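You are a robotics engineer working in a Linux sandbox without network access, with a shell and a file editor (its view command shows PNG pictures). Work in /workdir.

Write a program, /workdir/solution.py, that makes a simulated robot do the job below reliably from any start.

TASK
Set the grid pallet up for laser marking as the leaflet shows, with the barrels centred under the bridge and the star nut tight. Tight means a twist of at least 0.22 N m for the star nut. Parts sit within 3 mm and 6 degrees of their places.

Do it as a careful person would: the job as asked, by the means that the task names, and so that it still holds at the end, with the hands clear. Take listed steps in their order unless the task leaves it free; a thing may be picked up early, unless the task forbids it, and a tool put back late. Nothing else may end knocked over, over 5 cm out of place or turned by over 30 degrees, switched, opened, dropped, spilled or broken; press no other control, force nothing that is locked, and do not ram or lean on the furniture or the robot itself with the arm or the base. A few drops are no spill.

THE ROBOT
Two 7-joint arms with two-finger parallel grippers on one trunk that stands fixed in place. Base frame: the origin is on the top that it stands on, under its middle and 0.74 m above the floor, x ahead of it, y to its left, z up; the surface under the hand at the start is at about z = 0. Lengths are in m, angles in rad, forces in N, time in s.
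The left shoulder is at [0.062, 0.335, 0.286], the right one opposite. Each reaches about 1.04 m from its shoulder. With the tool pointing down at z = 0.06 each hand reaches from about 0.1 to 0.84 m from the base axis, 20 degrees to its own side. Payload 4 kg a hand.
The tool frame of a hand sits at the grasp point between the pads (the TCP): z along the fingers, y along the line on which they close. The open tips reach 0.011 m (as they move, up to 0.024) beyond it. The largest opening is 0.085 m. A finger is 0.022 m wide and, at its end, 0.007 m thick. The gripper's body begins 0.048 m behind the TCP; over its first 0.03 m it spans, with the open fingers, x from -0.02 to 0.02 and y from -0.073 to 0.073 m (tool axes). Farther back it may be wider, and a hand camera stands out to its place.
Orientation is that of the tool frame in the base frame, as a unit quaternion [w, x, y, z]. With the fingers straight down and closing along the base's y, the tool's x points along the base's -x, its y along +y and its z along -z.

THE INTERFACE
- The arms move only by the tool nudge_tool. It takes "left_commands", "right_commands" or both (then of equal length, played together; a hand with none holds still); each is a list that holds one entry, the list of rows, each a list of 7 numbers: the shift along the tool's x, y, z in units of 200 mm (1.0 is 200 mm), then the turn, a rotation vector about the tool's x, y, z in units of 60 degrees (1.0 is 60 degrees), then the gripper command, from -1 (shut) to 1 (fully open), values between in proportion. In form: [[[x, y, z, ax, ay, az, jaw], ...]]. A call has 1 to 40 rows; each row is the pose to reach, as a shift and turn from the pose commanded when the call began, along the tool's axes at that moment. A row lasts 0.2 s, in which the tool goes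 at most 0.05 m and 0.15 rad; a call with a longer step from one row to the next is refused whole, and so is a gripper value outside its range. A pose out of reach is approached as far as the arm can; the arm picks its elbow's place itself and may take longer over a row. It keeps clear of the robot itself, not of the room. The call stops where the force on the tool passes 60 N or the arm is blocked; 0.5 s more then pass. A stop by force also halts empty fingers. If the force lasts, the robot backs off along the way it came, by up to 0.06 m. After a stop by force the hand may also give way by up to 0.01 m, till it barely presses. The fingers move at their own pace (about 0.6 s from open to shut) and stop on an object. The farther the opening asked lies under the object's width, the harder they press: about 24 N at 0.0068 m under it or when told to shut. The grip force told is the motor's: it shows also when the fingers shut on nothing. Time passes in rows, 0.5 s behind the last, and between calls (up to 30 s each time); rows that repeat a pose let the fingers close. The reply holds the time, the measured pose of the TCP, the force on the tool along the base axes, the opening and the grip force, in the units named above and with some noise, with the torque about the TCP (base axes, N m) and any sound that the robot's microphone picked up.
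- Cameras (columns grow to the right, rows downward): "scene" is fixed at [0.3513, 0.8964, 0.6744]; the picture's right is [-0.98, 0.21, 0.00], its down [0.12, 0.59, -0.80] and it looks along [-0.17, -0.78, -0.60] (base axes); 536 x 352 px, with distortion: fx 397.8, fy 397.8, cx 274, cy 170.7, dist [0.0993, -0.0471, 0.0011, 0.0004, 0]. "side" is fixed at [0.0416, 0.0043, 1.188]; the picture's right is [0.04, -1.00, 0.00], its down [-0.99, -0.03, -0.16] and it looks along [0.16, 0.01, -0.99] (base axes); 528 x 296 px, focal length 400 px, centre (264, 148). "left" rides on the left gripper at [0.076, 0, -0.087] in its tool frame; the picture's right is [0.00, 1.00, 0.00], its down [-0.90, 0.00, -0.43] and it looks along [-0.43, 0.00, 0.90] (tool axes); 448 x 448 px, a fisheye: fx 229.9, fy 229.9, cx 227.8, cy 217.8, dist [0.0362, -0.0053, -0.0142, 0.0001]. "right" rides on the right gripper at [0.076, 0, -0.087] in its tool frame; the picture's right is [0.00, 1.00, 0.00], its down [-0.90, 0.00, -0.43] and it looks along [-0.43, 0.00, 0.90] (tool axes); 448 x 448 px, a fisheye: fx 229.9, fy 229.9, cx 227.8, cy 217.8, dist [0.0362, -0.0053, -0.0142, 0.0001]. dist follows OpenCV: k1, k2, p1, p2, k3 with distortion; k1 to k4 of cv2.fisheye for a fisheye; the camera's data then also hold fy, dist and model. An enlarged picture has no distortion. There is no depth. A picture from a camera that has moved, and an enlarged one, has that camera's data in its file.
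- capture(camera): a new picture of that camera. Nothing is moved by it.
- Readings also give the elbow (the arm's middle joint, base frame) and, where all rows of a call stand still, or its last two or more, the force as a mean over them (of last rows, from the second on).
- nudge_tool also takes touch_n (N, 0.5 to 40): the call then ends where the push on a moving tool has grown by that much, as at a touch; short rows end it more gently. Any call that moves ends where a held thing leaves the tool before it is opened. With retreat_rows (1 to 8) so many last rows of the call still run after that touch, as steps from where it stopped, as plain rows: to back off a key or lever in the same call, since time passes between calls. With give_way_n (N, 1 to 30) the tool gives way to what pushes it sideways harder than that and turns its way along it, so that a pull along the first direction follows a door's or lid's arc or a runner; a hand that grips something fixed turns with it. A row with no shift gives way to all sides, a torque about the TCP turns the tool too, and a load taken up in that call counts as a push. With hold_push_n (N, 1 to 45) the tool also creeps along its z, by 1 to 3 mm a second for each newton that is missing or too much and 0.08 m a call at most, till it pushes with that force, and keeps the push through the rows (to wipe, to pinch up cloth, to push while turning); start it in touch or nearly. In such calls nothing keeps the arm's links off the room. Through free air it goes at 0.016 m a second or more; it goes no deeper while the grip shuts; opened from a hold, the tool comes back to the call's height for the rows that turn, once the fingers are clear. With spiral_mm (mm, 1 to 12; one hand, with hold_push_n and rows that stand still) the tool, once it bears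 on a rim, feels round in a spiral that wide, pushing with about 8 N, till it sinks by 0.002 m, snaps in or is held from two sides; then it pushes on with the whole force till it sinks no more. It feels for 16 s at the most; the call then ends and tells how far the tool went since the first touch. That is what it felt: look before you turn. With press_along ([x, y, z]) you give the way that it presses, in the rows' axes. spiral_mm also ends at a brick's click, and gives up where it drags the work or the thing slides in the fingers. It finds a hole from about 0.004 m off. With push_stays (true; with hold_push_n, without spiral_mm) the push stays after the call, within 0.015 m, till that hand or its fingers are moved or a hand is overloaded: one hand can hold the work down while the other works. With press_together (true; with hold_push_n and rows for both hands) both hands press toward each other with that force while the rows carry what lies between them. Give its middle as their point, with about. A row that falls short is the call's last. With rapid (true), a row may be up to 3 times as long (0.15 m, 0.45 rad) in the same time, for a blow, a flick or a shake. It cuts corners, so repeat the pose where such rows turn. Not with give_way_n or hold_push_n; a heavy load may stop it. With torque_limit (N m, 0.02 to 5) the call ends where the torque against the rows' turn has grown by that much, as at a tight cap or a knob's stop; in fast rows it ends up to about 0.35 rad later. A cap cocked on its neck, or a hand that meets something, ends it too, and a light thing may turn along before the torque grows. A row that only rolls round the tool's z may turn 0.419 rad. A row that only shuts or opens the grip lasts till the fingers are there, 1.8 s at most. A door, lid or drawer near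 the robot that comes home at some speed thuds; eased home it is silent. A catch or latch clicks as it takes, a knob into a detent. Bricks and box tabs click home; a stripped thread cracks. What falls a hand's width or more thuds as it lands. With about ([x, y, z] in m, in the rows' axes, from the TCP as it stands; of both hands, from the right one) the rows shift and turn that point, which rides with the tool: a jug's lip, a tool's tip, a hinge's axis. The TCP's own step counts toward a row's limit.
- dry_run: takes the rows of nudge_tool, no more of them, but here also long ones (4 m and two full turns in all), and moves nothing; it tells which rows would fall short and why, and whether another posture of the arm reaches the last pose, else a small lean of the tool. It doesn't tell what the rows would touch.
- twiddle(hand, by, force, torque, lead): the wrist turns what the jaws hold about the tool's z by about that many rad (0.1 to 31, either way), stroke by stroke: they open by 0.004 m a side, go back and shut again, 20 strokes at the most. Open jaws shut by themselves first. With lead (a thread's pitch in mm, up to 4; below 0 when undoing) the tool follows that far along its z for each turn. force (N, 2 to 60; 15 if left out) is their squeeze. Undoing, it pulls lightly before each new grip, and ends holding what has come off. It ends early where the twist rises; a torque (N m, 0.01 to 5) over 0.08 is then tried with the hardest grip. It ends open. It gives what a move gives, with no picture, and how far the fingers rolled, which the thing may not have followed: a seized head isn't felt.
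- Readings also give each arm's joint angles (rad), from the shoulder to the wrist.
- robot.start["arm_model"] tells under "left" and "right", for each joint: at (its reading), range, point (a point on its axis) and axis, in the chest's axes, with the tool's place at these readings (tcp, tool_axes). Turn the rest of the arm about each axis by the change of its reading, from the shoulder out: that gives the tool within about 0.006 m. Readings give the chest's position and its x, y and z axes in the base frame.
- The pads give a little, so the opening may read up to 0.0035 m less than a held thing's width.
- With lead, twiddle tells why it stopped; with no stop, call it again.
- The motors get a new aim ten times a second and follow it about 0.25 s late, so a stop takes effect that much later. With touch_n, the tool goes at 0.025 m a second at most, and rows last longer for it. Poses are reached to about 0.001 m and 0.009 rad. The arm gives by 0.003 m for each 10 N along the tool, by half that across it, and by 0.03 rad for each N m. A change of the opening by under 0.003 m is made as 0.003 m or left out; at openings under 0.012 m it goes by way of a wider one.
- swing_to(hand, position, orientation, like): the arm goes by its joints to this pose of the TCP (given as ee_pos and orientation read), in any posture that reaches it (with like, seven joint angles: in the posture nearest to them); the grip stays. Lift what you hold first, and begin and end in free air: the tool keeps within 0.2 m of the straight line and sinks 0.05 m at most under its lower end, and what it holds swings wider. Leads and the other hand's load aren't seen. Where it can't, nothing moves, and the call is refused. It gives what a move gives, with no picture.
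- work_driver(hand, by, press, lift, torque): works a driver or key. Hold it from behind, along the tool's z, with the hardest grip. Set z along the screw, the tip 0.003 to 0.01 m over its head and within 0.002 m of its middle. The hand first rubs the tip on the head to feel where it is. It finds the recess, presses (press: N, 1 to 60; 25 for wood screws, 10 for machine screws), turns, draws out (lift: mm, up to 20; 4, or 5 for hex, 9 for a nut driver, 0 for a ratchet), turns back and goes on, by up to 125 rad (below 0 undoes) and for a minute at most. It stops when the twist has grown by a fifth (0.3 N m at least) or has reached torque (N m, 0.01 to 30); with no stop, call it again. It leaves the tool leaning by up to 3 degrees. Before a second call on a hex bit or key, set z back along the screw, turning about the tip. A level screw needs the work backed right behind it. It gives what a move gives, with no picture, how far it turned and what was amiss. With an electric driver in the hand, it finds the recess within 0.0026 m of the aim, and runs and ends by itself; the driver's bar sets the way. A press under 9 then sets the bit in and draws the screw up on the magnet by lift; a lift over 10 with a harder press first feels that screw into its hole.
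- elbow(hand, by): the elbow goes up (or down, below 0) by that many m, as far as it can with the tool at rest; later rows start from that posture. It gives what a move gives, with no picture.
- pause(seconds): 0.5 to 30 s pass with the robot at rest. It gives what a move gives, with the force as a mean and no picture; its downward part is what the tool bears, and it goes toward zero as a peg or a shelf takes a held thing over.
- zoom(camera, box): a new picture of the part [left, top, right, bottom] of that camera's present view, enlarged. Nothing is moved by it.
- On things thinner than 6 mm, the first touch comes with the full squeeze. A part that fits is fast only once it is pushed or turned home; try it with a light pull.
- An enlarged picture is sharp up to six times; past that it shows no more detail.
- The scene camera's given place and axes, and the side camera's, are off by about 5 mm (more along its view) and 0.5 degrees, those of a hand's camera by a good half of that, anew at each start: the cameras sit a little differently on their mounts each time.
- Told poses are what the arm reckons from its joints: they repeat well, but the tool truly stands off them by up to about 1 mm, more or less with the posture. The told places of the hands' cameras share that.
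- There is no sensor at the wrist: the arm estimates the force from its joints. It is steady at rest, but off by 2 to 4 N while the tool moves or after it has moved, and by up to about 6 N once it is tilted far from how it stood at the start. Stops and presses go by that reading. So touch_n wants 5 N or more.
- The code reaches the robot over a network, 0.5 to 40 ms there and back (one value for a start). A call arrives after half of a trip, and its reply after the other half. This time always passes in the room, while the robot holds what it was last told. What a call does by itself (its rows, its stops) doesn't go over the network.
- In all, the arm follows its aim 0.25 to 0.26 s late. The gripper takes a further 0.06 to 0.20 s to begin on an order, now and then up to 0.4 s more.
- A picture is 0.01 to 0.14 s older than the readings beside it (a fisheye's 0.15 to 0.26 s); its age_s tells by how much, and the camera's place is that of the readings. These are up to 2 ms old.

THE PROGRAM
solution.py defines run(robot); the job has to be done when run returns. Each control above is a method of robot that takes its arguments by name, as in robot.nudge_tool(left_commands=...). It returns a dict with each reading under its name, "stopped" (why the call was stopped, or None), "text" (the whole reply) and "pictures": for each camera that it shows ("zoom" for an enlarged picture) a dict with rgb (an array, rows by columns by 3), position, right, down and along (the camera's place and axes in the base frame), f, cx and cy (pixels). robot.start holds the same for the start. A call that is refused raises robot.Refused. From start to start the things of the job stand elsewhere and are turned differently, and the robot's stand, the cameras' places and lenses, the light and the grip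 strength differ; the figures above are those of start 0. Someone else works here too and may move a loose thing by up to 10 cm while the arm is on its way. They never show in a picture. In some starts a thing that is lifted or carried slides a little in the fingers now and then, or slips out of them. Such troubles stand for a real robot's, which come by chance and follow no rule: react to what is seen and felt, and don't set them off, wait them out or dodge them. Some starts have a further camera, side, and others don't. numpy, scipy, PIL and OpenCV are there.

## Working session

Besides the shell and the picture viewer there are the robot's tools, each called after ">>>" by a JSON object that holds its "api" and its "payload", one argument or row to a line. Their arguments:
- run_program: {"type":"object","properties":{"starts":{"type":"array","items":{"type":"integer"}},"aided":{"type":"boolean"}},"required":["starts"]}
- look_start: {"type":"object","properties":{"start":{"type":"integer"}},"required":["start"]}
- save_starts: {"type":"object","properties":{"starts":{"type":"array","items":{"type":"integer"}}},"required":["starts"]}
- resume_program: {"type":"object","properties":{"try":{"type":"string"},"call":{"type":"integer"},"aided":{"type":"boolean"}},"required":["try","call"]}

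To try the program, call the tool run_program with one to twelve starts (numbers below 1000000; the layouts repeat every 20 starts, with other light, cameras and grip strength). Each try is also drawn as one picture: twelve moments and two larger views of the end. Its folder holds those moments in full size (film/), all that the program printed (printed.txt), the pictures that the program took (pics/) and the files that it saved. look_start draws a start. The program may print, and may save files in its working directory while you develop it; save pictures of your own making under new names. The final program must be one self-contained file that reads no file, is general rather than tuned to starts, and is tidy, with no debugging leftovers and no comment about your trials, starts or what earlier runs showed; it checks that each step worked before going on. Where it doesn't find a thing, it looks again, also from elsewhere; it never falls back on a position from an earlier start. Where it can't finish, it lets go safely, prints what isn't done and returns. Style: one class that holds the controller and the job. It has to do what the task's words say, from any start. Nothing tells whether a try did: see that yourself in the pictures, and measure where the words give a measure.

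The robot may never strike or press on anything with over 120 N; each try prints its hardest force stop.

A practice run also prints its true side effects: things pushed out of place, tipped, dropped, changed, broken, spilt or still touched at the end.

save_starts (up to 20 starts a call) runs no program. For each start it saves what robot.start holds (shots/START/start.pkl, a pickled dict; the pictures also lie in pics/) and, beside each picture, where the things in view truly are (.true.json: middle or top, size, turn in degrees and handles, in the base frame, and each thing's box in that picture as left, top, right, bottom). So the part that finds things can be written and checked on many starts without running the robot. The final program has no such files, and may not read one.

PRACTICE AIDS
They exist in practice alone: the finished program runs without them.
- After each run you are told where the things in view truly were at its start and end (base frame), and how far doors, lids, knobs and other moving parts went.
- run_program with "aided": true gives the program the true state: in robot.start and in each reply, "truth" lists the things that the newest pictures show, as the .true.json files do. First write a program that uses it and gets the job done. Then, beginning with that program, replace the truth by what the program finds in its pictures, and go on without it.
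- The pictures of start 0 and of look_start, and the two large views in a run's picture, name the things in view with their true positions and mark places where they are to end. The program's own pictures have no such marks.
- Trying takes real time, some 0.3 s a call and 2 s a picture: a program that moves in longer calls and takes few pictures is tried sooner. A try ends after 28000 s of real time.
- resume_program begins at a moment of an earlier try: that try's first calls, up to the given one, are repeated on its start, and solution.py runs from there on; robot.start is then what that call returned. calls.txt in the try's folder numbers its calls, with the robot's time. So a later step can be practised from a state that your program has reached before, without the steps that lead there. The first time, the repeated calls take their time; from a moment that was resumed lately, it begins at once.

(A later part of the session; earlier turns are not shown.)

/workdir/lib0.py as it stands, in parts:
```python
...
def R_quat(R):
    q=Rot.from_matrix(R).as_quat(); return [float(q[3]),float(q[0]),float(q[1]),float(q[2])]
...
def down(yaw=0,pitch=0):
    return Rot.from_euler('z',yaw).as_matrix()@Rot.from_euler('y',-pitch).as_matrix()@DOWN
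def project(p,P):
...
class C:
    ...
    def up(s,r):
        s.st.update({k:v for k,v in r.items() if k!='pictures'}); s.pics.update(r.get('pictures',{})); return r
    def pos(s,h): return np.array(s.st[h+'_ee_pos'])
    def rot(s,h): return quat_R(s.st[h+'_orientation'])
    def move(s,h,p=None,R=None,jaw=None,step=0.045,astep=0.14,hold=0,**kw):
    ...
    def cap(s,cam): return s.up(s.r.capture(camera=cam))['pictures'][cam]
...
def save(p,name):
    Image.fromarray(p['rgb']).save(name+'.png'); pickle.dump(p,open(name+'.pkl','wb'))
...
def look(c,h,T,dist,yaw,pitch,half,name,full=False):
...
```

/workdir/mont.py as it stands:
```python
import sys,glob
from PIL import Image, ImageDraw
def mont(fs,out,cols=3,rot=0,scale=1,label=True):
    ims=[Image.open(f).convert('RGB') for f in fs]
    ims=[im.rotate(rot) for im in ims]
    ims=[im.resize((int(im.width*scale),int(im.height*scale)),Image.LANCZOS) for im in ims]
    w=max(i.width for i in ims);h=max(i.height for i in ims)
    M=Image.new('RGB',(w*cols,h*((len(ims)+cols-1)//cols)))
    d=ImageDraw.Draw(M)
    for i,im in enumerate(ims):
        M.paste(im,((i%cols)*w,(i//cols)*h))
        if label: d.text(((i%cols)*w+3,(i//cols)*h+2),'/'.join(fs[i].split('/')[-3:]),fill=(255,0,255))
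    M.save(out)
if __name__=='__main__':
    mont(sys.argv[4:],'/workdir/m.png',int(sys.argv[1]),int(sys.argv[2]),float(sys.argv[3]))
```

View /workdir/m1.png

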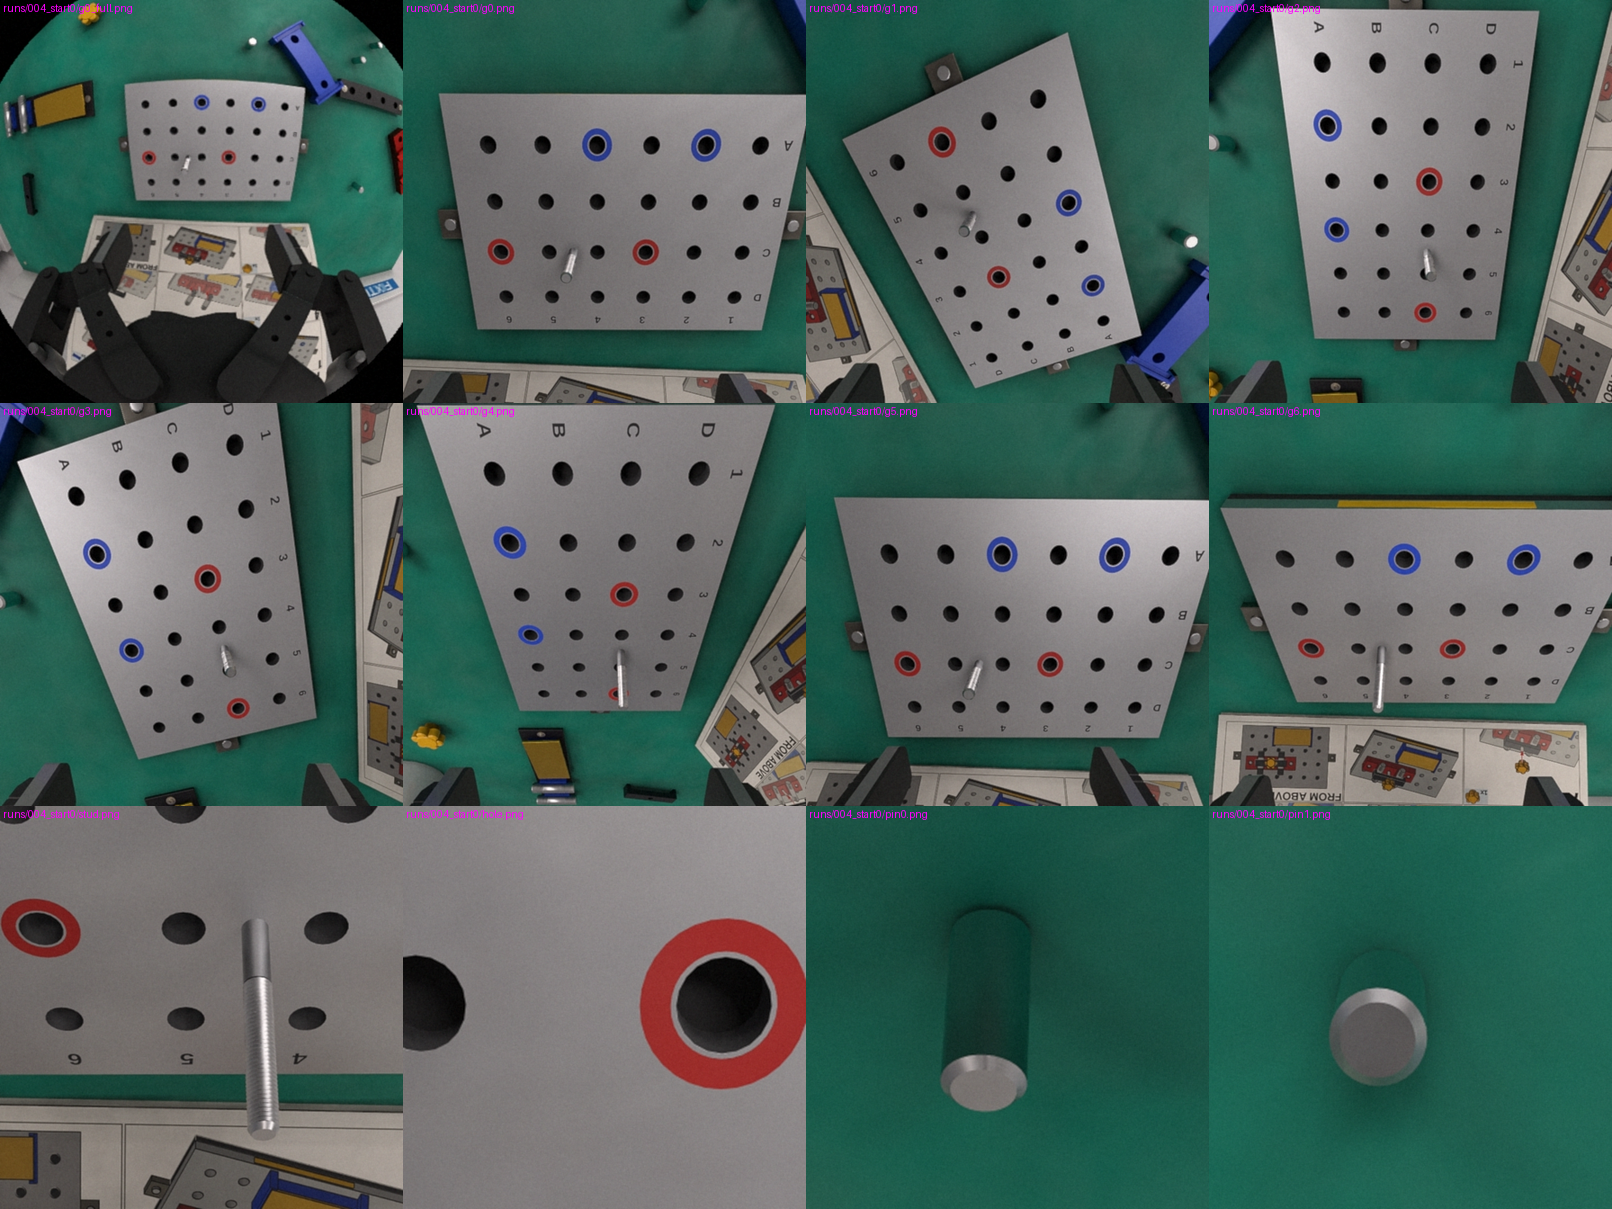

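View /workdir/m.png

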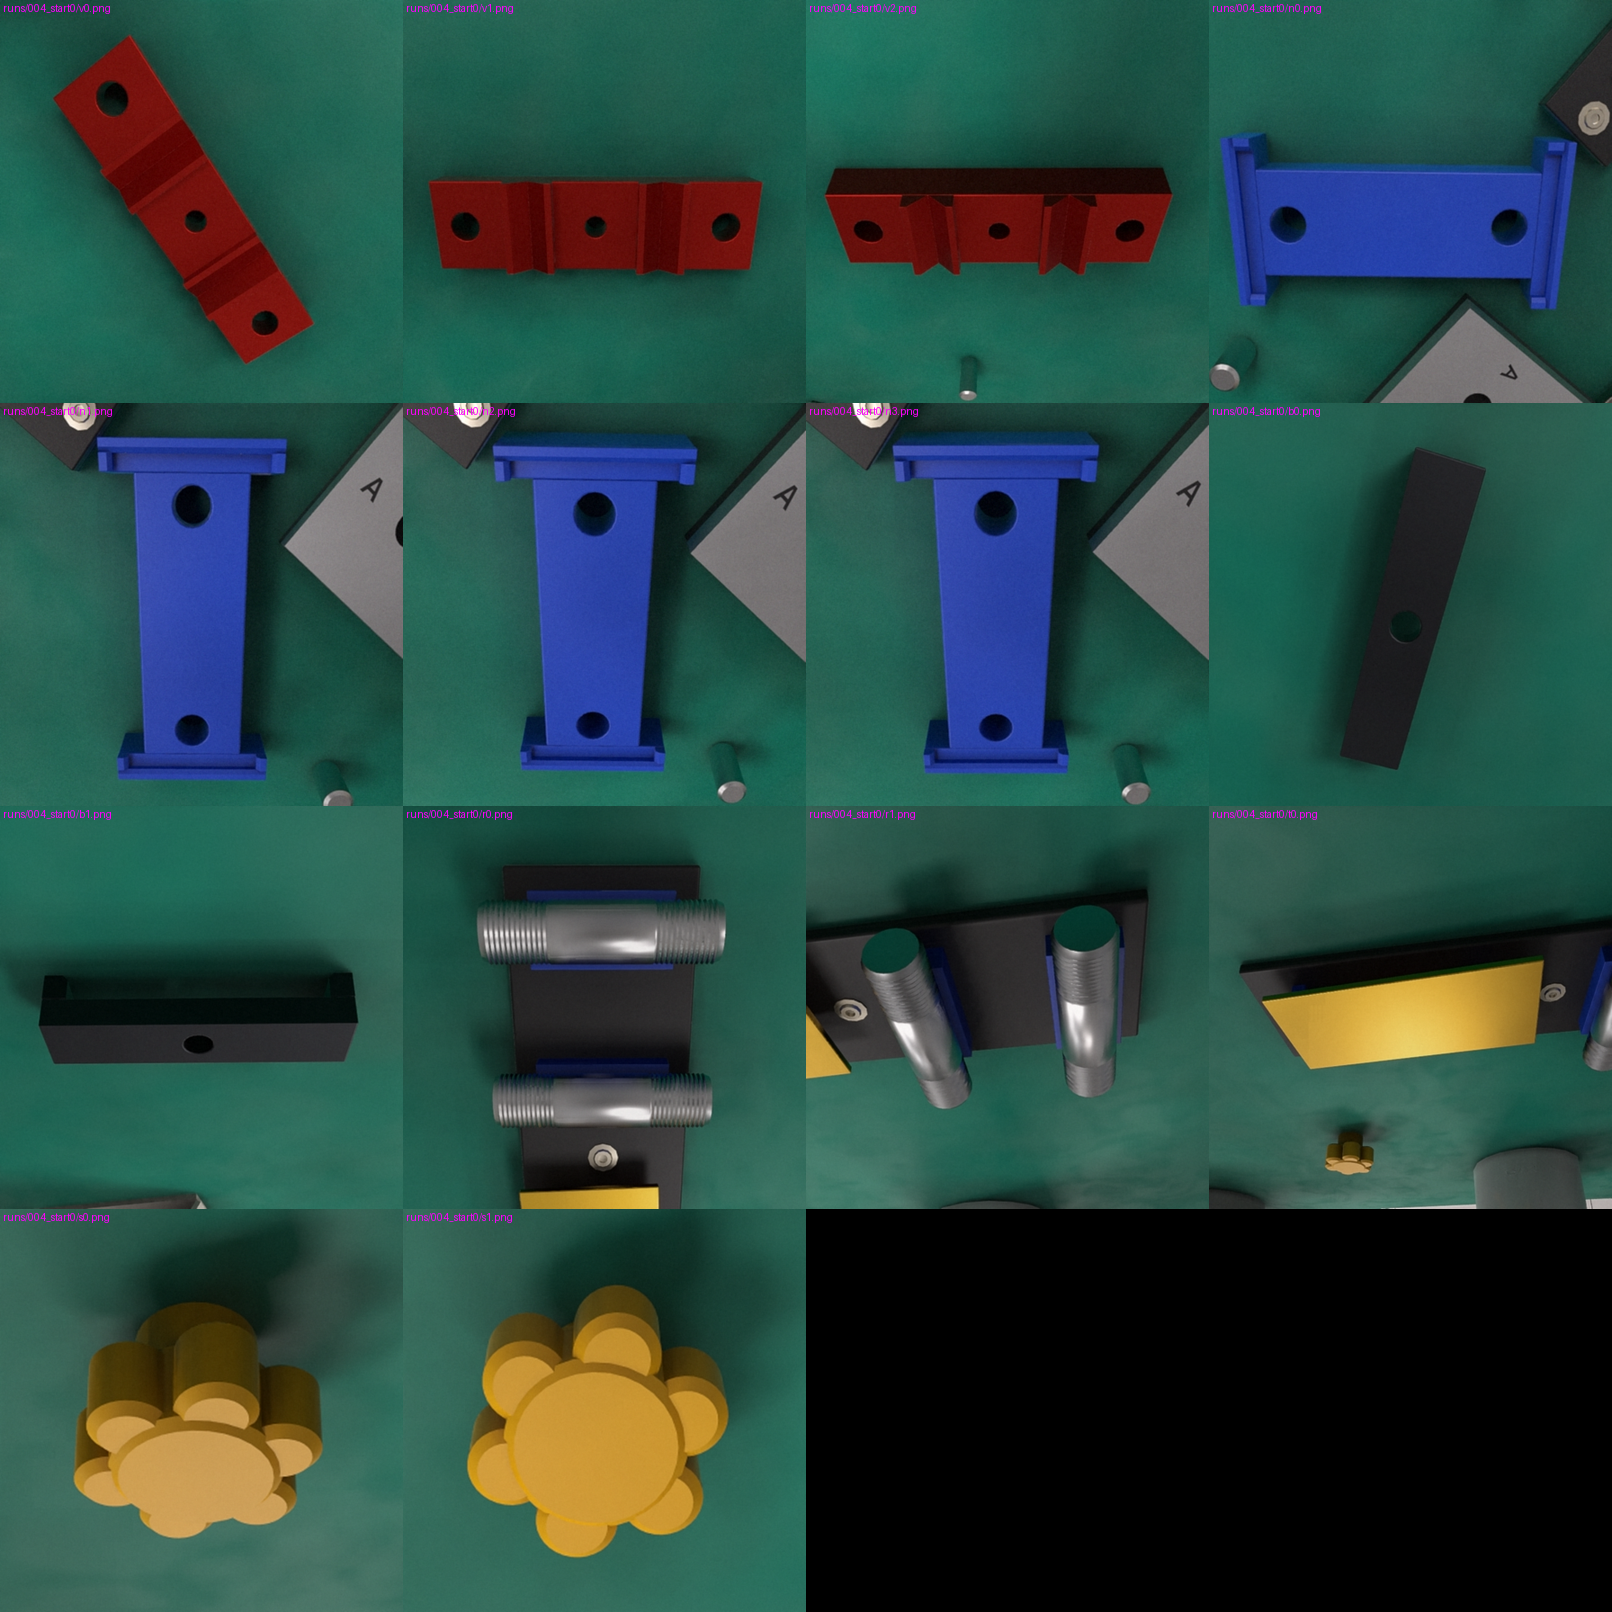

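```bash
cd /workdir; cat > cal.py <<'E'
from lib0 import *
from scipy.optimize import least_squares
from scipy import ndimage as ndi
def rays(p,uv):
    uv=np.asarray(uv,float)
    a=(uv[...,0]-p['cx'])/p['f']; b=(uv[...,1]-p['cy'])/p['f']
    return a[...,None]*p['right']+b[...,None]*p['down']+p['along']
def onplane(p,uv,z):
    d=rays(p,uv); return p['position']+d*((z-p['position'][2])/d[...,2])[...,None]
def bil(im,uv): return ndi.map_coordinates(im,[uv[...,1],uv[...,0]],order=1,mode='nearest')
def hole(p,g,c,z,r=0.0063):
    a=np.linspace(0,2*np.pi,36,endpoint=False); u=np.stack([np.cos(a),np.sin(a),0*a],1)
    c=np.array([c[0],c[1],z])
    for it in range(4):
        s=np.linspace(-0.003,0.003,61) if it<1 else np.linspace(-0.0012,0.0012,41)
        P=c+u[:,None]*(r+s)[None,:,None]
        uv=project(p,P)
        if uv.min()<1 or uv.max()>446: return None
        v=bil(g,uv); d=ndi.gaussian_filter1d(v,2,axis=1,order=1,mode='nearest')
        k=d.argmax(1); rr=r+s[k]
        A=np.c_[u[:,:2],np.ones(36)]; x=np.linalg.lstsq(A,rr,rcond=None)[0]
        c[:2]+=x[:2]; r=x[2]; e=(A@x-rr).std()
    return c,r,e
def fix(p,x):
    R=p['R']; q=dict(p)
    D=R@Rot.from_rotvec(x[3:6]).as_matrix()@R.T
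    q['position']=p['position']+R@x[:3]
    for k in ['right','down','along']: q[k]=D@p[k]
    return q
if __name__=='__main__':
    obs=[];ps=[]
    for n in ['g0','g1','g2','g3','g4','g5','g6','g7']:
        p=pickle.load(open(f'runs/004_start0/{n}.pkl','rb')); ps.append(p)
        print(n,p['f'],p['cx'],p['cy'],np.round(p['R'].T@(p['position']-p['tcp']),4),np.round(p['R'].T@p['along'],4))
        g=p['rgb'].astype(float).mean(2)
        m=(p['rgb'].max(2)<50).astype(np.uint8)
        nn,l,st,ce=cv2.connectedComponentsWithStats(m)
        for i in range(1,nn):
            if 60<st[i,4]<700:
                c=onplane(p,ce[i],0.02)
                h=hole(p,g,c,0.02)
                if h is None or h[2]>0.0002: continue
                i_,j_=round((h[0][0]-0.37)/0.04+1.5),round((h[0][1]+0.02)/0.04+2.5)
                obs.append((len(ps)-1,i_,j_,*project(p,h[0]),h[1],*h[0][:2]))
    obs=np.array(obs); print(len(obs),obs[:,5].mean(),obs[:24,[1,2,6,7]].round(4))
    def res(x,freepitch,freepp):
        out=[]
        for k,p in enumerate(ps):
            o=obs[obs[:,0]==k]; q=fix(p,x)
            if freepp: q['cx']+=x[11]*1000;q['cy']+=x[12]*1000
            pitch=x[10] if freepitch else 0.04
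            L=np.c_[(o[:,1]-1.5)*pitch,(o[:,2]-2.5)*pitch,0*o[:,1]]
            P=L@Rot.from_euler('z',x[9]).as_matrix().T+x[6:9]
            out.append((onplane(q,o[:,3:5],x[8])-P)[:,:2].ravel()*1000)
        return np.concatenate(out)
    for fp,pp in ((0,0),(1,0),(0,1)):
        s=least_squares(res,np.r_[np.zeros(6),0.37,-0.02,0.02,0,0.04,0,0],args=(fp,pp),x_scale=1e-3,loss='soft_l1')
        print(s.x.round(5),s.fun.std())
        r=s.fun.reshape(-1,2)
        for k in range(len(ps)): print('  ',k,r[obs[:,0]==k].mean(0).round(2),r[obs[:,0]==k].std(0).round(2))
E
python3 cal.py
```

```text
g0 406.1 222.0 356.8 [ 0.0769  0.0001 -0.0866] [-0.4304  0.0016  0.9026]
g1 373.2 224.6 350.9 [ 0.0764  0.0006 -0.0864] [-0.4315  0.001   0.9022]
g2 372.3 223.3 348.2 [ 0.0764 -0.0005 -0.0865] [-0.4292 -0.001   0.9032]
g3 375.4 222.0 346.8 [ 0.0762 -0.0006 -0.0864] [-0.4294 -0.0016  0.9031]
g4 372.3 222.1 352.1 [ 0.0768 -0.0007 -0.0868] [-4.289e-01  8.000e-04  9.033e-01]
g5 295.5 225.7 339.8 [ 0.0771  0.0002 -0.0864] [-4.307e-01  7.000e-04  9.026e-01]
g6 406.3 224.6 356.7 [ 0.0772  0.0002 -0.0867] [-4.302e-01  2.000e-04  9.028e-01]
g7 406.3 224.6 356.7 [ 0.0769  0.0002 -0.0867] [-4.301e-01  6.000e-04  9.029e-01]
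180 0.005846391975308651 [[ 0.      0.      0.3075 -0.1031]
 [ 0.      1.      0.3076 -0.0637]
 [ 0.      2.      0.3077 -0.0241]
 [ 0.      3.      0.3078  0.0153]
 [ 0.      4.      0.308   0.0548]
 [ 0.      5.      0.3081  0.0943]
 [ 1.      0.      0.3469 -0.1031]
 [ 1.      1.      0.347  -0.0638]
 [ 1.      2.      0.3472 -0.0243]
 [ 1.      3.      0.3473  0.0151]
 [ 1.      4.      0.3475  0.0545]
 [ 1.      5.      0.3475  0.094 ]
 [ 2.      0.      0.3862 -0.1033]
 [ 2.      1.      0.3864 -0.0639]
 [ 2.      2.      0.3866 -0.0245]
 [ 2.      3.      0.3867  0.0149]
 [ 2.      4.      0.3868  0.0544]
 [ 2.      5.      0.387   0.0938]
 [ 3.      0.      0.4255 -0.1034]
 [ 3.      1.      0.4257 -0.064 ]
 [ 3.      2.      0.4258 -0.0246]
 [ 3.      3.      0.4259  0.0147]
 [ 3.      4.      0.4262  0.0541]
 [ 3.      5.      0.4263  0.0936]]
[ 0.01699 -0.01791  0.0008   0.00717 -0.00901 -0.07559  0.35244 -0.02099
  0.01447  0.07525  0.04     0.       0.     ] 7.401847136500783
   0 [-0.06  0.92] [0.21 0.26]
   1 [27.83 -0.33] [0.26 0.21]
   2 [-2.05 -2.48] [0.61 8.31]
   3 [3.19 0.56] [0.22 0.24]
   4 [-1.06 -3.93] [1.43 1.37]
   5 [-0.12  0.08] [0.21 0.27]
   6 [-1.96 -0.23] [1.59 2.2 ]
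   7 [0.06 0.81] [0.26 0.37]
[-0.05093  0.00228  0.25061  0.00938  0.01673  0.26089  0.36783 -0.01828
  0.02094 -0.26405  0.00533  0.       0.     ] 6.512952164512554
   0 [-0.08 -0.11] [0.35 0.54]
   1 [ 1.57 -0.55] [0.33 0.45]
   2 [-0.01 -0.79] [0.5  1.23]
   3 [0.36 0.47] [0.17 0.22]
   4 [-0.79 -1.51] [0.3  0.41]
   5 [1.8  1.12] [14.21 20.44]
   6 [-1.2   0.91] [0.66 0.42]
   7 [-0.05  1.03] [0.36 0.57]
[ 0.01337 -0.02478 -0.00213  0.01653 -0.00967 -0.09185  0.35247 -0.02105
  0.01507  0.0971   0.6568  -0.0122   0.00454] 7.163166907544524
   0 [-0.12  0.72] [0.39 0.42]
   1 [26.73 -0.15] [0.38 0.36]
   2 [-1.29 -2.44] [0.99 8.14]
   3 [3.92 0.58] [0.53 0.38]
   4 [-0.99 -3.95] [1.01 1.79]
   5 [-0.26  0.36] [0.36 0.65]
   6 [-2.15 -0.81] [1.95 2.16]
   7 [0.03 0.59] [0.34 0.56]
```

```bash
cd /workdir; sed -i 's/(h\[0\]\[0\]-0.37)/(h[0][0]-0.366)/; s/(h\[0\]\[1\]+0.02)/(h[0][1]+0.003)/; s/0.37,-0.02,0.02,0,0.04/0.366,-0.003,0.02,0,0.04/; s/,obs\[:24,\[1,2,6,7\]\].round(4))/)/' cal.py; python3 cal.py | tail -32
```

```text
  3.689e-01 -3.100e-04  1.904e-02 -4.540e-03  4.000e-02  0.000e+00
  0.000e+00] 0.16312294982552933
   0 [0.04 0.01] [0.04 0.05]
   1 [-0.01  0.15] [0.07 0.07]
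   2 [-0.2   0.03] [0.04 0.04]
   3 [0.13 0.17] [0.07 0.06]
   4 [ 0.23 -0.29] [0.1  0.14]
   5 [-0.04 -0.03] [0.08 0.04]
   6 [-0.22  0.04] [0.12 0.07]
   7 [ 0.1  -0.15] [0.1  0.17]
[ 9.900e-04  4.290e-03 -3.310e-03  1.700e-04 -6.900e-03  1.250e-03
  3.689e-01 -2.800e-04  1.904e-02 -4.440e-03  4.007e-02  0.000e+00
  0.000e+00] 0.16267063687646072
   0 [0.04 0.01] [0.05 0.05]
   1 [-0.01  0.15] [0.07 0.08]
   2 [-0.2   0.03] [0.04 0.04]
   3 [0.13 0.17] [0.07 0.06]
   4 [ 0.23 -0.29] [0.1  0.14]
   5 [-0.05 -0.03] [0.08 0.03]
   6 [-0.22  0.04] [0.12 0.08]
   7 [ 0.1  -0.15] [0.1  0.16]
[ 9.000e-04  4.250e-03 -2.810e-03  2.800e-04 -6.790e-03  1.210e-03
  3.689e-01 -3.100e-04  1.903e-02 -4.340e-03  6.958e-02 -9.000e-05
 -6.000e-05] 0.1630716190729869
   0 [0.04 0.01] [0.05 0.05]
   1 [-0.01  0.15] [0.07 0.07]
   2 [-0.2   0.03] [0.04 0.04]
   3 [0.13 0.17] [0.07 0.06]
   4 [ 0.22 -0.29] [0.1  0.15]
   5 [-0.04 -0.03] [0.08 0.04]
   6 [-0.22  0.04] [0.12 0.08]
   7 [ 0.1  -0.15] [0.1  0.17]
```

```bash
cd /workdir; cat > kin.py <<'E'
import numpy as np, pickle
from scipy.spatial.transform import Rotation as Rot
def rod(a,t):
    K=np.array([[0,-a[2],a[1]],[a[2],0,-a[0]],[-a[1],a[0],0]]); return np.eye(3)+np.sin(t)*K+(1-np.cos(t))*K@K
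class Kin:
    def __init__(s,m,chest):
        s.at=np.array(m['at']); s.rng=np.array(m['range']); s.pt=np.array(m['point'])+chest; s.ax=np.array(m['axis']); s.ax/=np.linalg.norm(s.ax,axis=1)[:,None]
        s.tcp=np.array(m['tcp'])+chest; s.R=np.array(m['tool_axes']).T
    def fk(s,q):
        R=np.eye(3);t=np.zeros(3);P=[];A=[]
        for i in range(7):
            P.append(R@s.pt[i]+t);A.append(R@s.ax[i])
            r=rod(s.ax[i],q[i]-s.at[i]); t=t+R@(s.pt[i]-r@s.pt[i]); R=R@r
        return R@s.tcp+t,R@s.R,np.array(P),np.array(A)
if __name__=='__main__':
    np.set_printoptions(precision=4,suppress=True)
    for i in (0,7):
      s=pickle.load(open(f'shots/{i}/start.pkl','rb'))
      for h in ('left','right'):
        k=Kin(s['arm_model'][h],np.array(s['chest position']))
        p,R,P,A=k.fk(np.zeros(7)); print(h,p,R,P,A,sep='\n') if i==0 else print(p,P[1])
    for i in range(20):
        s=pickle.load(open(f'shots/{i}/start.pkl','rb')); print(i,s['chest position'],s['left_joint angles'],s['right_joint angles'],s['left_orientation'])
E
python3 kin.py; python3 mont.py 3 0 1 runs/004_start0/film/0[2579]*.png runs/004_start0/film/1*.png
```

```text
left
[0.0602 0.3286 1.3304]
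[[-1.     -0.     -0.0001]
 [ 0.     -1.      0.0001]
 [-0.0001  0.0001  1.    ]]
[[0.0601 0.3299 0.1575]
 [0.0601 0.3352 0.2858]
 [0.0601 0.3417 0.4962]
 [0.0601 0.3353 0.7066]
 [0.0601 0.3289 0.915 ]
 [0.0601 0.3287 1.0209]
 [0.0601 0.3286 1.1884]]
[[ 0.      0.     -1.    ]
 [ 0.      1.      0.    ]
 [ 0.      0.      1.    ]
 [ 0.0001  1.     -0.0001]
 [ 0.      0.0001  1.    ]
 [ 0.      1.     -0.    ]
 [-0.0001  0.0001  1.    ]]
right
[ 0.0602 -0.3287  1.3305]
[[-1.     -0.     -0.    ]
 [ 0.     -1.      0.0001]
 [-0.      0.0001  1.    ]]
[[ 0.0601 -0.3301  0.1575]
 [ 0.0601 -0.3355  0.2858]
 [ 0.0601 -0.3419  0.4962]
 [ 0.0601 -0.3356  0.7066]
 [ 0.0602 -0.3291  0.915 ]
 [ 0.0602 -0.3289  1.021 ]
 [ 0.0602 -0.3287  1.1884]]
[[ 0.      0.      1.    ]
 [ 0.      1.      0.    ]
 [-0.0001 -0.     -1.    ]
 [ 0.0001  1.     -0.    ]
 [-0.0001 -0.0001 -1.    ]
 [ 0.      1.     -0.0001]
 [ 0.     -0.0001 -1.    ]]
[0.0598 0.3285 1.3306] [0.06   0.3353 0.2859]
[ 0.0598 -0.3287  1.3305] [ 0.06   -0.3355  0.2859]
0 [0.0001, -0.0001, 0.2858] [0.452, 0.412, -0.237, 1.138, 0.094, 1.6, 2.475] [0.55, 0.387, 1.066, 1.414, -0.337, 1.534, -2.646] [0.0, 0.0, 1.0, -0.001]
1 [-0.0, 0.0001, 0.2859] [0.089, 0.293, -0.506, 1.398, 0.141, 1.485, 2.553] [-0.386, 0.346, -1.044, 1.576, 0.302, 1.393, 2.454] [0.0, 0.0, 1.0, 0.0]
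2 [0.0, -0.0, 0.2859] [0.794, 0.62, 0.066, 0.744, -0.04, 1.778, 2.393] [1.951, -0.7, 1.328, 1.798, 0.677, 1.546, 2.429] [0.0, 0.0, 1.0, 0.0]
3 [-0.0, 0.0002, 0.286] [2.227, -0.538, 1.325, 1.606, 0.524, 1.667, 2.253] [0.45, 0.421, -0.257, 1.124, 0.106, 1.607, 2.459] [0.0, 0.0, 1.0, 0.002]
4 [-0.0, 0.0, 0.2857] [0.374, 0.394, -0.325, 1.155, 0.122, 1.609, 2.473] [0.387, 0.485, 0.981, 1.515, -0.408, 1.358, -2.515] [0.0, 0.0, 1.0, 0.0]
5 [-0.0, -0.0, 0.2859] [0.269, 0.159, -0.431, 1.492, 0.066, 1.504, 2.443] [-0.525, 0.29, -1.138, 1.489, 0.264, 1.527, 2.534] [0.0, 0.0, 1.0, 0.0]
6 [0.0001, -0.0002, 0.2857] [-0.07, 0.251, -0.628, 1.403, 0.147, 1.534, 2.594] [-0.037, 0.333, -0.703, 1.408, 0.215, 1.478, 2.48] [0.0, 0.0, 1.0, 0.0]
7 [-0.0, -0.0001, 0.2859] [0.056, 0.258, -0.496, 1.401, 0.124, 1.511, 2.597] [-0.19, 0.326, -0.815, 1.571, 0.243, 1.353, 2.491] [0.001, 0.001, 1.0, 0.0]
8 [0.0001, -0.0001, 0.2857] [0.593, 0.424, 1.176, 1.415, -0.391, 1.553, -2.585] [0.408, 0.197, -0.321, 1.471, 0.063, 1.484, 2.412] [0.001, 0.001, 1.0, 0.0]
9 [0.0001, 0.0001, 0.2859] [0.194, 0.11, -0.443, 1.536, 0.045, 1.51, 2.503] [-0.194, 0.304, -0.803, 1.541, 0.22, 1.389, 2.52] [-0.002, 0.0, 1.0, 0.0]
10 [-0.0, 0.0001, 0.2858] [2.358, -0.735, 1.335, 1.806, 0.709, 1.552, 2.019] [0.363, 0.18, -0.349, 1.522, 0.061, 1.45, 2.429] [-0.002, -0.002, 1.0, 0.0]
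11 [-0.0, -0.0002, 0.2857] [0.651, 0.527, -0.096, 0.911, 0.049, 1.705, 2.416] [-0.188, 0.323, 0.506, 1.595, -0.162, 1.267, -2.419] [0.0, 0.001, 1.0, 0.0]
12 [-0.0, 0.0001, 0.2859] [0.593, 0.478, -0.122, 1.012, 0.056, 1.653, 2.443] [0.255, 0.525, 0.974, 1.374, -0.431, 1.463, -2.442] [0.001, 0.0, 1.0, 0.0]
13 [-0.0001, 0.0, 0.2859] [-0.66, 0.403, -1.11, 1.494, 0.361, 1.466, 2.688] [-0.037, 0.358, -0.723, 1.461, 0.239, 1.41, 2.452] [0.0, 0.001, 1.0, 0.0]
14 [0.0002, 0.0001, 0.2857] [0.82, 0.604, 0.136, 0.824, -0.08, 1.716, 2.421] [-0.469, 0.44, 0.367, 1.337, -0.155, 1.393, -2.309] [0.0, 0.0, 1.0, -0.001]
15 [0.0, -0.0001, 0.2857] [0.599, 0.449, 1.162, 1.492, -0.412, 1.468, -2.573] [0.086, 0.374, -0.6, 1.456, 0.213, 1.377, 2.447] [0.001, -0.001, 1.0, 0.0]
16 [0.0001, 0.0, 0.286] [0.026, 0.265, -0.532, 1.443, 0.134, 1.47, 2.583] [-0.515, 0.38, -1.25, 1.517, 0.363, 1.504, 2.405] [0.0, -0.001, 1.0, 0.0]
17 [-0.0002, 0.0, 0.2858] [0.396, 0.003, -0.115, 1.648, 0.0, 1.491, 2.63] [-0.319, 0.271, -0.885, 1.553, 0.211, 1.415, 2.56] [0.0, 0.0, 1.0, 0.0]
18 [-0.0001, 0.0001, 0.2858] [-0.016, 0.202, -0.44, 1.662, 0.089, 1.299, 2.702] [-0.037, 0.349, -0.661, 1.592, 0.22, 1.278, 2.482] [0.0, 0.0, 1.0, 0.0]
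19 [-0.0001, 0.0001, 0.2859] [0.637, 0.496, -0.07, 0.958, 0.033, 1.686, 2.447] [0.403, 0.356, 1.038, 1.358, -0.305, 1.597, -2.543] [0.001, -0.001, 1.0, -0.001]
```

View /workdir/m.png

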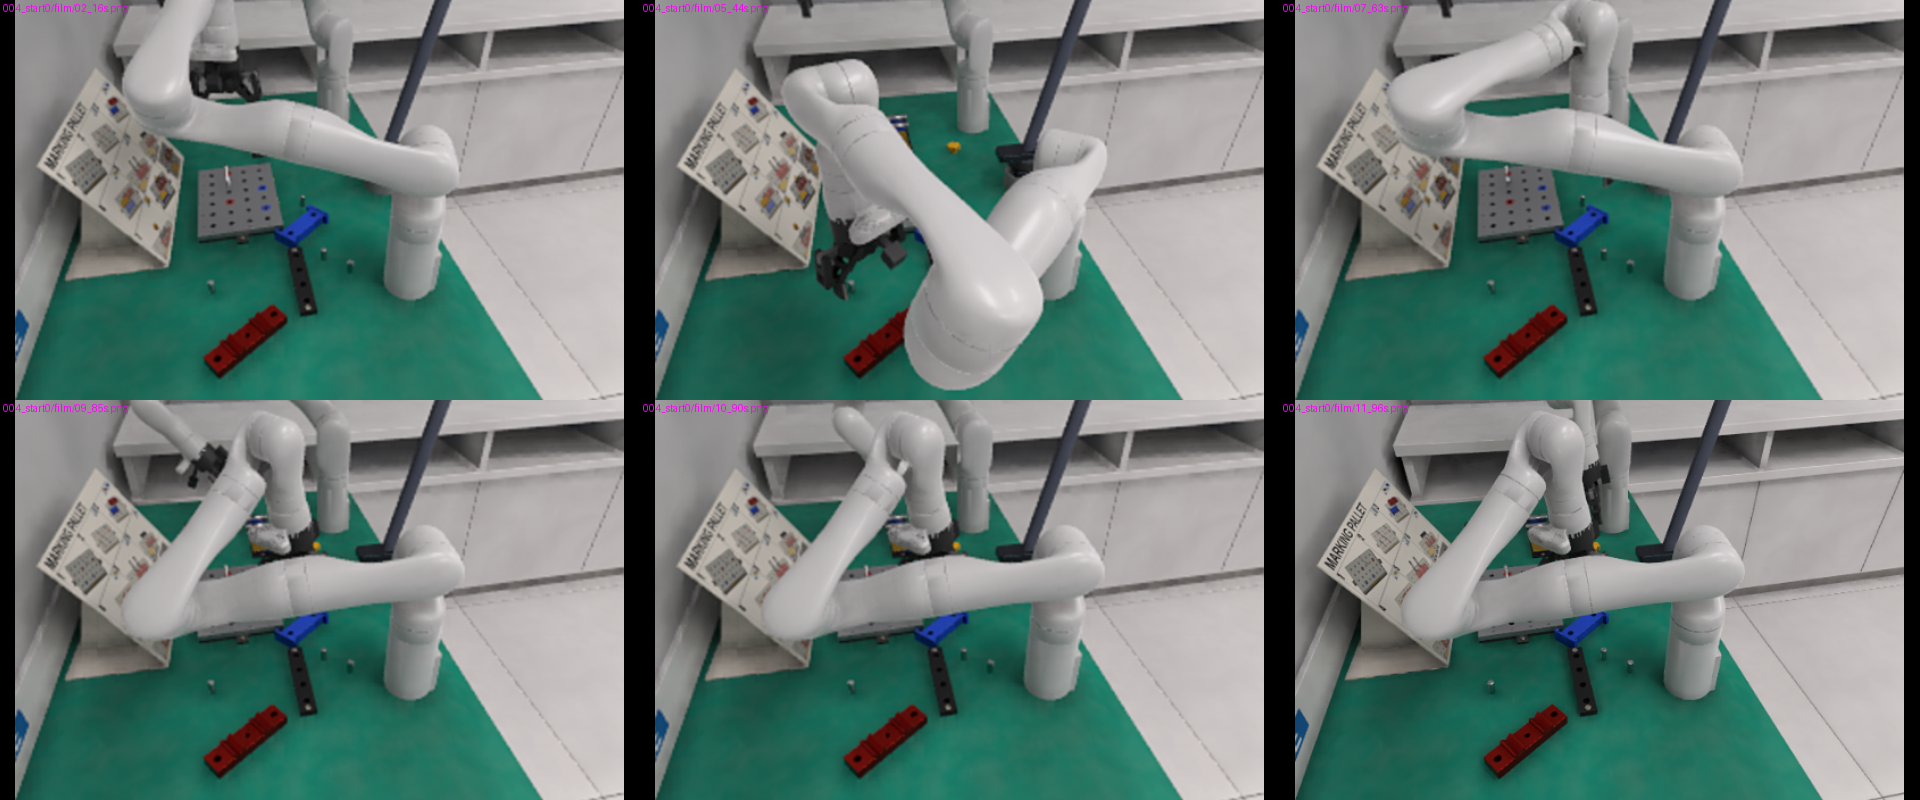

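```bash
cd /workdir; cat >> kin.py <<'E'
def ik(k,p,R,q0,it=60):
    q=np.array(q0,float)
    for _ in range(it):
        t,Rt,P,A=k.fk(q)
        e=np.r_[p-t,Rot.from_matrix(R@Rt.T).as_rotvec()*0.3]
        J=np.r_[np.cross(A,t-P).T,A.T*0.3]; J[:,2]=0
        if np.linalg.norm(e)<1e-5: break
        d=J.T@np.linalg.solve(J@J.T+1e-4*np.eye(6),e); q+=d*min(1,0.4/np.abs(d).max())
    q=(q+np.pi)%(2*np.pi)-np.pi
    return q,np.linalg.norm(e)
E
(cat lib0.py; sed '/^if __name__/,/^def ik/{/^def ik/!d}' kin.py) > solution.py; cat >> solution.py <<'E'
def run(robot):
    c=C(robot)
    K={h:Kin(robot.start['arm_model'][h],np.array(robot.start['chest position'])) for h in ('left','right')}
    def swing(h,p,R):
        p=np.array(p); sg=1 if h=='left' else -1
        az=np.arctan2(p[1]-0.33*sg,p[0]-0.06)
        q,e=ik(K[h],p,R,[-az*sg,0.4,0,1.6,0,1.1,0])
        t=c.st['clock']
        try:
            r=c.up(robot.swing_to(hand=h,position=list(map(float,p)),orientation=R_quat(R),like=list(map(float,q))))
            print(h,q.round(2),e.round(4),r[h+'_joint angles'],r['clock']-t,r['stopped'],r[h+'_ee_pos'],[l for l in r['text'].split('\n') if not l.startswith(('left_','right_','chest','clock'))])
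        except robot.Refused as x: print('refused',x)
    def dry(h,ps,Rs):
        p0,R0=c.pos(h),c.rot(h)
        rows=[[float(x) for x in [*(R0.T@(np.array(p)-p0)/0.2),*(Rot.from_matrix(R0.T@R).as_rotvec()/(np.pi/3)),c.jaw[h]]] for p,R in zip(ps,Rs)]
        t=time.time()
        r=robot.dry_run(**{h+'_commands':[rows]})
        print('DRY',time.time()-t,{k:v for k,v in r.items() if k!='text'},r['text'])
    swing('left',[0.3,0.1,0.25],down(np.pi))
    swing('right',[0.3,-0.2,0.2],down(-np.pi/2+0*np.pi,0)@Rot.from_euler('y',0).as_matrix())
    swing('right',[0.3,-0.15,0.25],down(np.pi/2,1.1))
    look(c,'right',[0.3,0.1,0.33],0.35,np.pi/2,1.3,0.13,'grip',True)
    c.move('left',jaw=-0.6,hold=4); print(c.st['left_width'])
    c.move('left',R=down(np.pi/2),hold=2)
    look(c,'right',[0.3,0.1,0.33],0.35,np.pi/2,1.3,0.13,'grip2')
    c.move('left',jaw=-1,hold=4); print(c.st['left_width'])
    look(c,'right',[0.3,0.1,0.26],0.25,np.pi/2,1.3,0.05,'grip3')
    save(c.cap('left'),'shut')
    for j in (-0.75,-0.5,-0.25,0,0.5,1):
        c.move('left',jaw=j,hold=3); print(j,c.st['left_width'],c.st['clock'])
    swing('left',[0.3,0.55,0.3],down(np.pi))
    swing('right',[0.3,-0.1,0.25],down(np.pi))
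    look(c,'right',[0.0,0.0,0.1],0.4,np.pi*0.9,0.8,0.2,'pole',True)
    swing('right',[0.3,0.1,0.2],down(np.pi))
    dry('right',[[0.163,0.281,0.1],[0.163,0.281,0.02]],[down(np.pi)]*2)
    dry('right',[[0.14,0.352,0.1],[0.14,0.352,0.02]],[down(np.pi)]*2)
    dry('right',[[0.091,0.254,0.1],[0.091,0.254,0.02]],[down(np.pi*1.3)]*2)
    dry('right',[[0.3,0.1,0.1],[0.3,0.1,-0.05]],[down(np.pi)]*2)
    dry('right',[[0.6,0.,0.1]],[down(np.pi)])
    swing('right',[0.58,0.,0.05],down(np.pi)) if 0 else 0
E
```

```text
(no output)
```

>>> {"api": "run_program", "payload": {
  "starts": [0]
}}

```text
start 0: the program ran to its end; ended at 65 s after 35 calls; force stops 0; side effects: none; picture: runs/005_start0/film.png
truly, at the start (base frame, m): locating pin middle [0.221, 0.047, 0.015], turned -160.0 degrees; locating pin middle [0.436, 0.275, 0.015], turned 73.0 degrees; locating pin middle [0.163, 0.281, 0.015], turned 158.0 degrees; locating pin middle [0.208, 0.235, 0.015], turned 168.0 degrees; sensor barrel middle [0.29, -0.347, 0.018], turned -90.0 degrees; sensor barrel middle [0.29, -0.399, 0.018], turned -90.0 degrees; plate nest middle [0.236, 0.137, 0.013], turned -140.0 degrees; vee block middle [0.378, 0.402, 0.014], turned -146.0 degrees; blank tag middle [0.293, -0.259, 0.016], turned -87.0 degrees; clamp bridge middle [0.457, -0.39, 0.01], turned -16.0 degrees; star nut middle [0.146, -0.192, 0.013], turned 39.0 degrees; leaflet middle [0.608, -0.025, 0.133], turned -92.0 degrees
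truly, at the end (base frame, m): locating pin middle [0.221, 0.047, 0.015], turned -160.0 degrees; locating pin middle [0.436, 0.275, 0.015], turned 73.0 degrees; locating pin middle [0.163, 0.281, 0.015], turned 158.0 degrees; locating pin middle [0.208, 0.235, 0.015], turned 168.0 degrees; sensor barrel middle [0.29, -0.347, 0.018], turned -90.0 degrees; sensor barrel middle [0.29, -0.399, 0.018], turned -90.0 degrees; plate nest middle [0.236, 0.137, 0.013], turned -140.0 degrees; vee block middle [0.378, 0.402, 0.014], turned -146.0 degrees; blank tag middle [0.293, -0.259, 0.016], turned -87.0 degrees; clamp bridge middle [0.457, -0.39, 0.01], turned -16.0 degrees; star nut middle [0.146, -0.192, 0.013], turned 39.0 degrees; leaflet middle [0.608, -0.025, 0.133], turned -92.0 degrees
, 0.895, 1.079] 11.399999999999999 None [0.3002, -0.1998, 0.1996] []
right [-0.38  0.34  0.    2.42 -1.05  1.27 -0.37] 0.0 [-0.367, 0.342, 0.023, 2.419, -1.047, 1.276, -0.363] 4.900000000000002 None [0.2999, -0.1501, 0.2494] []
grip [ 0.3   -0.145  0.404] [ 0.3002 -0.1448  0.4048] None [-0.417, 0.089, 0.031, 2.246, -1.068, 1.688, -0.716]
0.0167
grip2 [ 0.3   -0.145  0.404] [ 0.3002 -0.1448  0.4049] None [-0.417, 0.089, 0.031, 2.246, -1.068, 1.688, -0.716]
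0.0
grip3 [ 0.3   -0.045  0.327] [ 0.2989 -0.0465  0.3264] None [-0.178, 0.262, -0.134, 2.443, -1.391, 1.319, -0.459]
-0.75 0.0108 42.4
-0.5 0.0208 43.9
-0.25 0.0321 45.4
0 0.0432 46.9
0.5 0.064 48.9
1 0.0853 50.6
left [-0.75  0.06  0.    1.82 -0.    1.26  0.75] 0.0 [-0.709, 0.063, 0.047, 1.82, -0.009, 1.258, 0.761] 4.100000000000001 None [0.3001, 0.5505, 0.2998] []
right [ 0.76  0.13  0.    1.92  0.    1.1  -0.76] 0.0 [0.726, 0.129, -0.035, 1.916, 0.002, 1.098, -0.763] 4.699999999999996 None [0.3003, -0.0995, 0.2501] []
pole [ 0.211 -0.068  0.31 ] [ 0.2106 -0.0686  0.3091] None [0.494, 0.335, 0.009, 1.765, -0.543, 1.651, -0.667]
right [ 1.06  0.53  0.    1.51  0.    1.11 -1.06] 0.0 [1.054, 0.529, -0.007, 1.506, 0.005, 1.11, -1.063] 2.5 None [0.3002, 0.0998, 0.1992] []
DRY 0.1971745491027832 {'stopped': None, 'every row is in reach': '', 'pictures': {}} every row is in reach
DRY 0.2871382236480713 {'stopped': None, 'right hand would fall short': "row 1, 2 (row 1: the arm would meet the robot's body; short by 0.063 m and 0.0 rad; no clear posture reaches the last pose from here; it does with the tool turned by [0.367, 0.367, 0.0] rad about the base axes)", 'pictures': {}} right hand would fall short: row 1, 2 (row 1: the arm would meet the robot's body; short by 0.063 m and 0.0 rad; no clear posture reaches the last pose from here; it does with the tool turned by [0.367, 0.367, 0.0] rad about the base axes)
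DRY 0.2650792598724365 {'stopped': None, 'right hand would fall short': "row 1, 2 (row 1: the arm would meet the robot's body; short by 0.057 m and 0.192 rad; no clear posture reaches the last pose from here)", 'pictures': {}} right hand would fall short: row 1, 2 (row 1: the arm would meet the robot's body; short by 0.057 m and 0.192 rad; no clear posture reaches the last pose from here)
DRY 0.06342196464538574 {'stopped': None, 'every row is in reach': '', 'pictures': {}} every row is in reach
DRY 0.07193374633789062 {'stopped': None, 'every row is in reach': '', 'pictures': {}} every row is in reach
```

```bash
cd /workdir; R=$(ls -d runs/*|tail -1); cat $R/printed.txt | head -c 3000; python3 mont.py 3 180 1.2 $R/grip.png $R/grip2.png $R/grip3.png $R/shut.png $R/pole.png $R/pole_full.png
```

```text
left [ 0.76  0.13  0.    1.92 -0.    1.1  -0.76] 0.0 [0.799, 0.126, 0.044, 1.92, -0.007, 1.096, -0.749] 10.0 None [0.2997, 0.0999, 0.25] []
right [0.49 0.06 0.   2.18 0.   0.9  1.08] 0.0 [0.524, 0.065, 0.033, 2.18, -0.002, 0.895, 1.079] 11.399999999999999 None [0.3002, -0.1998, 0.1996] []
right [-0.38  0.34  0.    2.42 -1.05  1.27 -0.37] 0.0 [-0.367, 0.342, 0.023, 2.419, -1.047, 1.276, -0.363] 4.900000000000002 None [0.2999, -0.1501, 0.2494] []
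grip [ 0.3   -0.145  0.404] [ 0.3002 -0.1448  0.4048] None [-0.417, 0.089, 0.031, 2.246, -1.068, 1.688, -0.716]
0.0167
grip2 [ 0.3   -0.145  0.404] [ 0.3002 -0.1448  0.4049] None [-0.417, 0.089, 0.031, 2.246, -1.068, 1.688, -0.716]
0.0
grip3 [ 0.3   -0.045  0.327] [ 0.2989 -0.0465  0.3264] None [-0.178, 0.262, -0.134, 2.443, -1.391, 1.319, -0.459]
-0.75 0.0108 42.4
-0.5 0.0208 43.9
-0.25 0.0321 45.4
0 0.0432 46.9
0.5 0.064 48.9
1 0.0853 50.6
left [-0.75  0.06  0.    1.82 -0.    1.26  0.75] 0.0 [-0.709, 0.063, 0.047, 1.82, -0.009, 1.258, 0.761] 4.100000000000001 None [0.3001, 0.5505, 0.2998] []
right [ 0.76  0.13  0.    1.92  0.    1.1  -0.76] 0.0 [0.726, 0.129, -0.035, 1.916, 0.002, 1.098, -0.763] 4.699999999999996 None [0.3003, -0.0995, 0.2501] []
pole [ 0.211 -0.068  0.31 ] [ 0.2106 -0.0686  0.3091] None [0.494, 0.335, 0.009, 1.765, -0.543, 1.651, -0.667]
right [ 1.06  0.53  0.    1.51  0.    1.11 -1.06] 0.0 [1.054, 0.529, -0.007, 1.506, 0.005, 1.11, -1.063] 2.5 None [0.3002, 0.0998, 0.1992] []
DRY 0.1971745491027832 {'stopped': None, 'every row is in reach': '', 'pictures': {}} every row is in reach
DRY 0.2871382236480713 {'stopped': None, 'right hand would fall short': "row 1, 2 (row 1: the arm would meet the robot's body; short by 0.063 m and 0.0 rad; no clear posture reaches the last pose from here; it does with the tool turned by [0.367, 0.367, 0.0] rad about the base axes)", 'pictures': {}} right hand would fall short: row 1, 2 (row 1: the arm would meet the robot's body; short by 0.063 m and 0.0 rad; no clear posture reaches the last pose from here; it does with the tool turned by [0.367, 0.367, 0.0] rad about the base axes)
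DRY 0.2650792598724365 {'stopped': None, 'right hand would fall short': "row 1, 2 (row 1: the arm would meet the robot's body; short by 0.057 m and 0.192 rad; no clear posture reaches the last pose from here)", 'pictures': {}} right hand would fall short: row 1, 2 (row 1: the arm would meet the robot's body; short by 0.057 m and 0.192 rad; no clear posture reaches the last pose from here)
DRY 0.06342196464538574 {'stopped': None, 'every row is in reach': '', 'pictures': {}} every row is in reach
DRY 0.07193374633789062 {'stopped': None, 'every row is in reach': '', 'pictures': {}} every row is in reach
```

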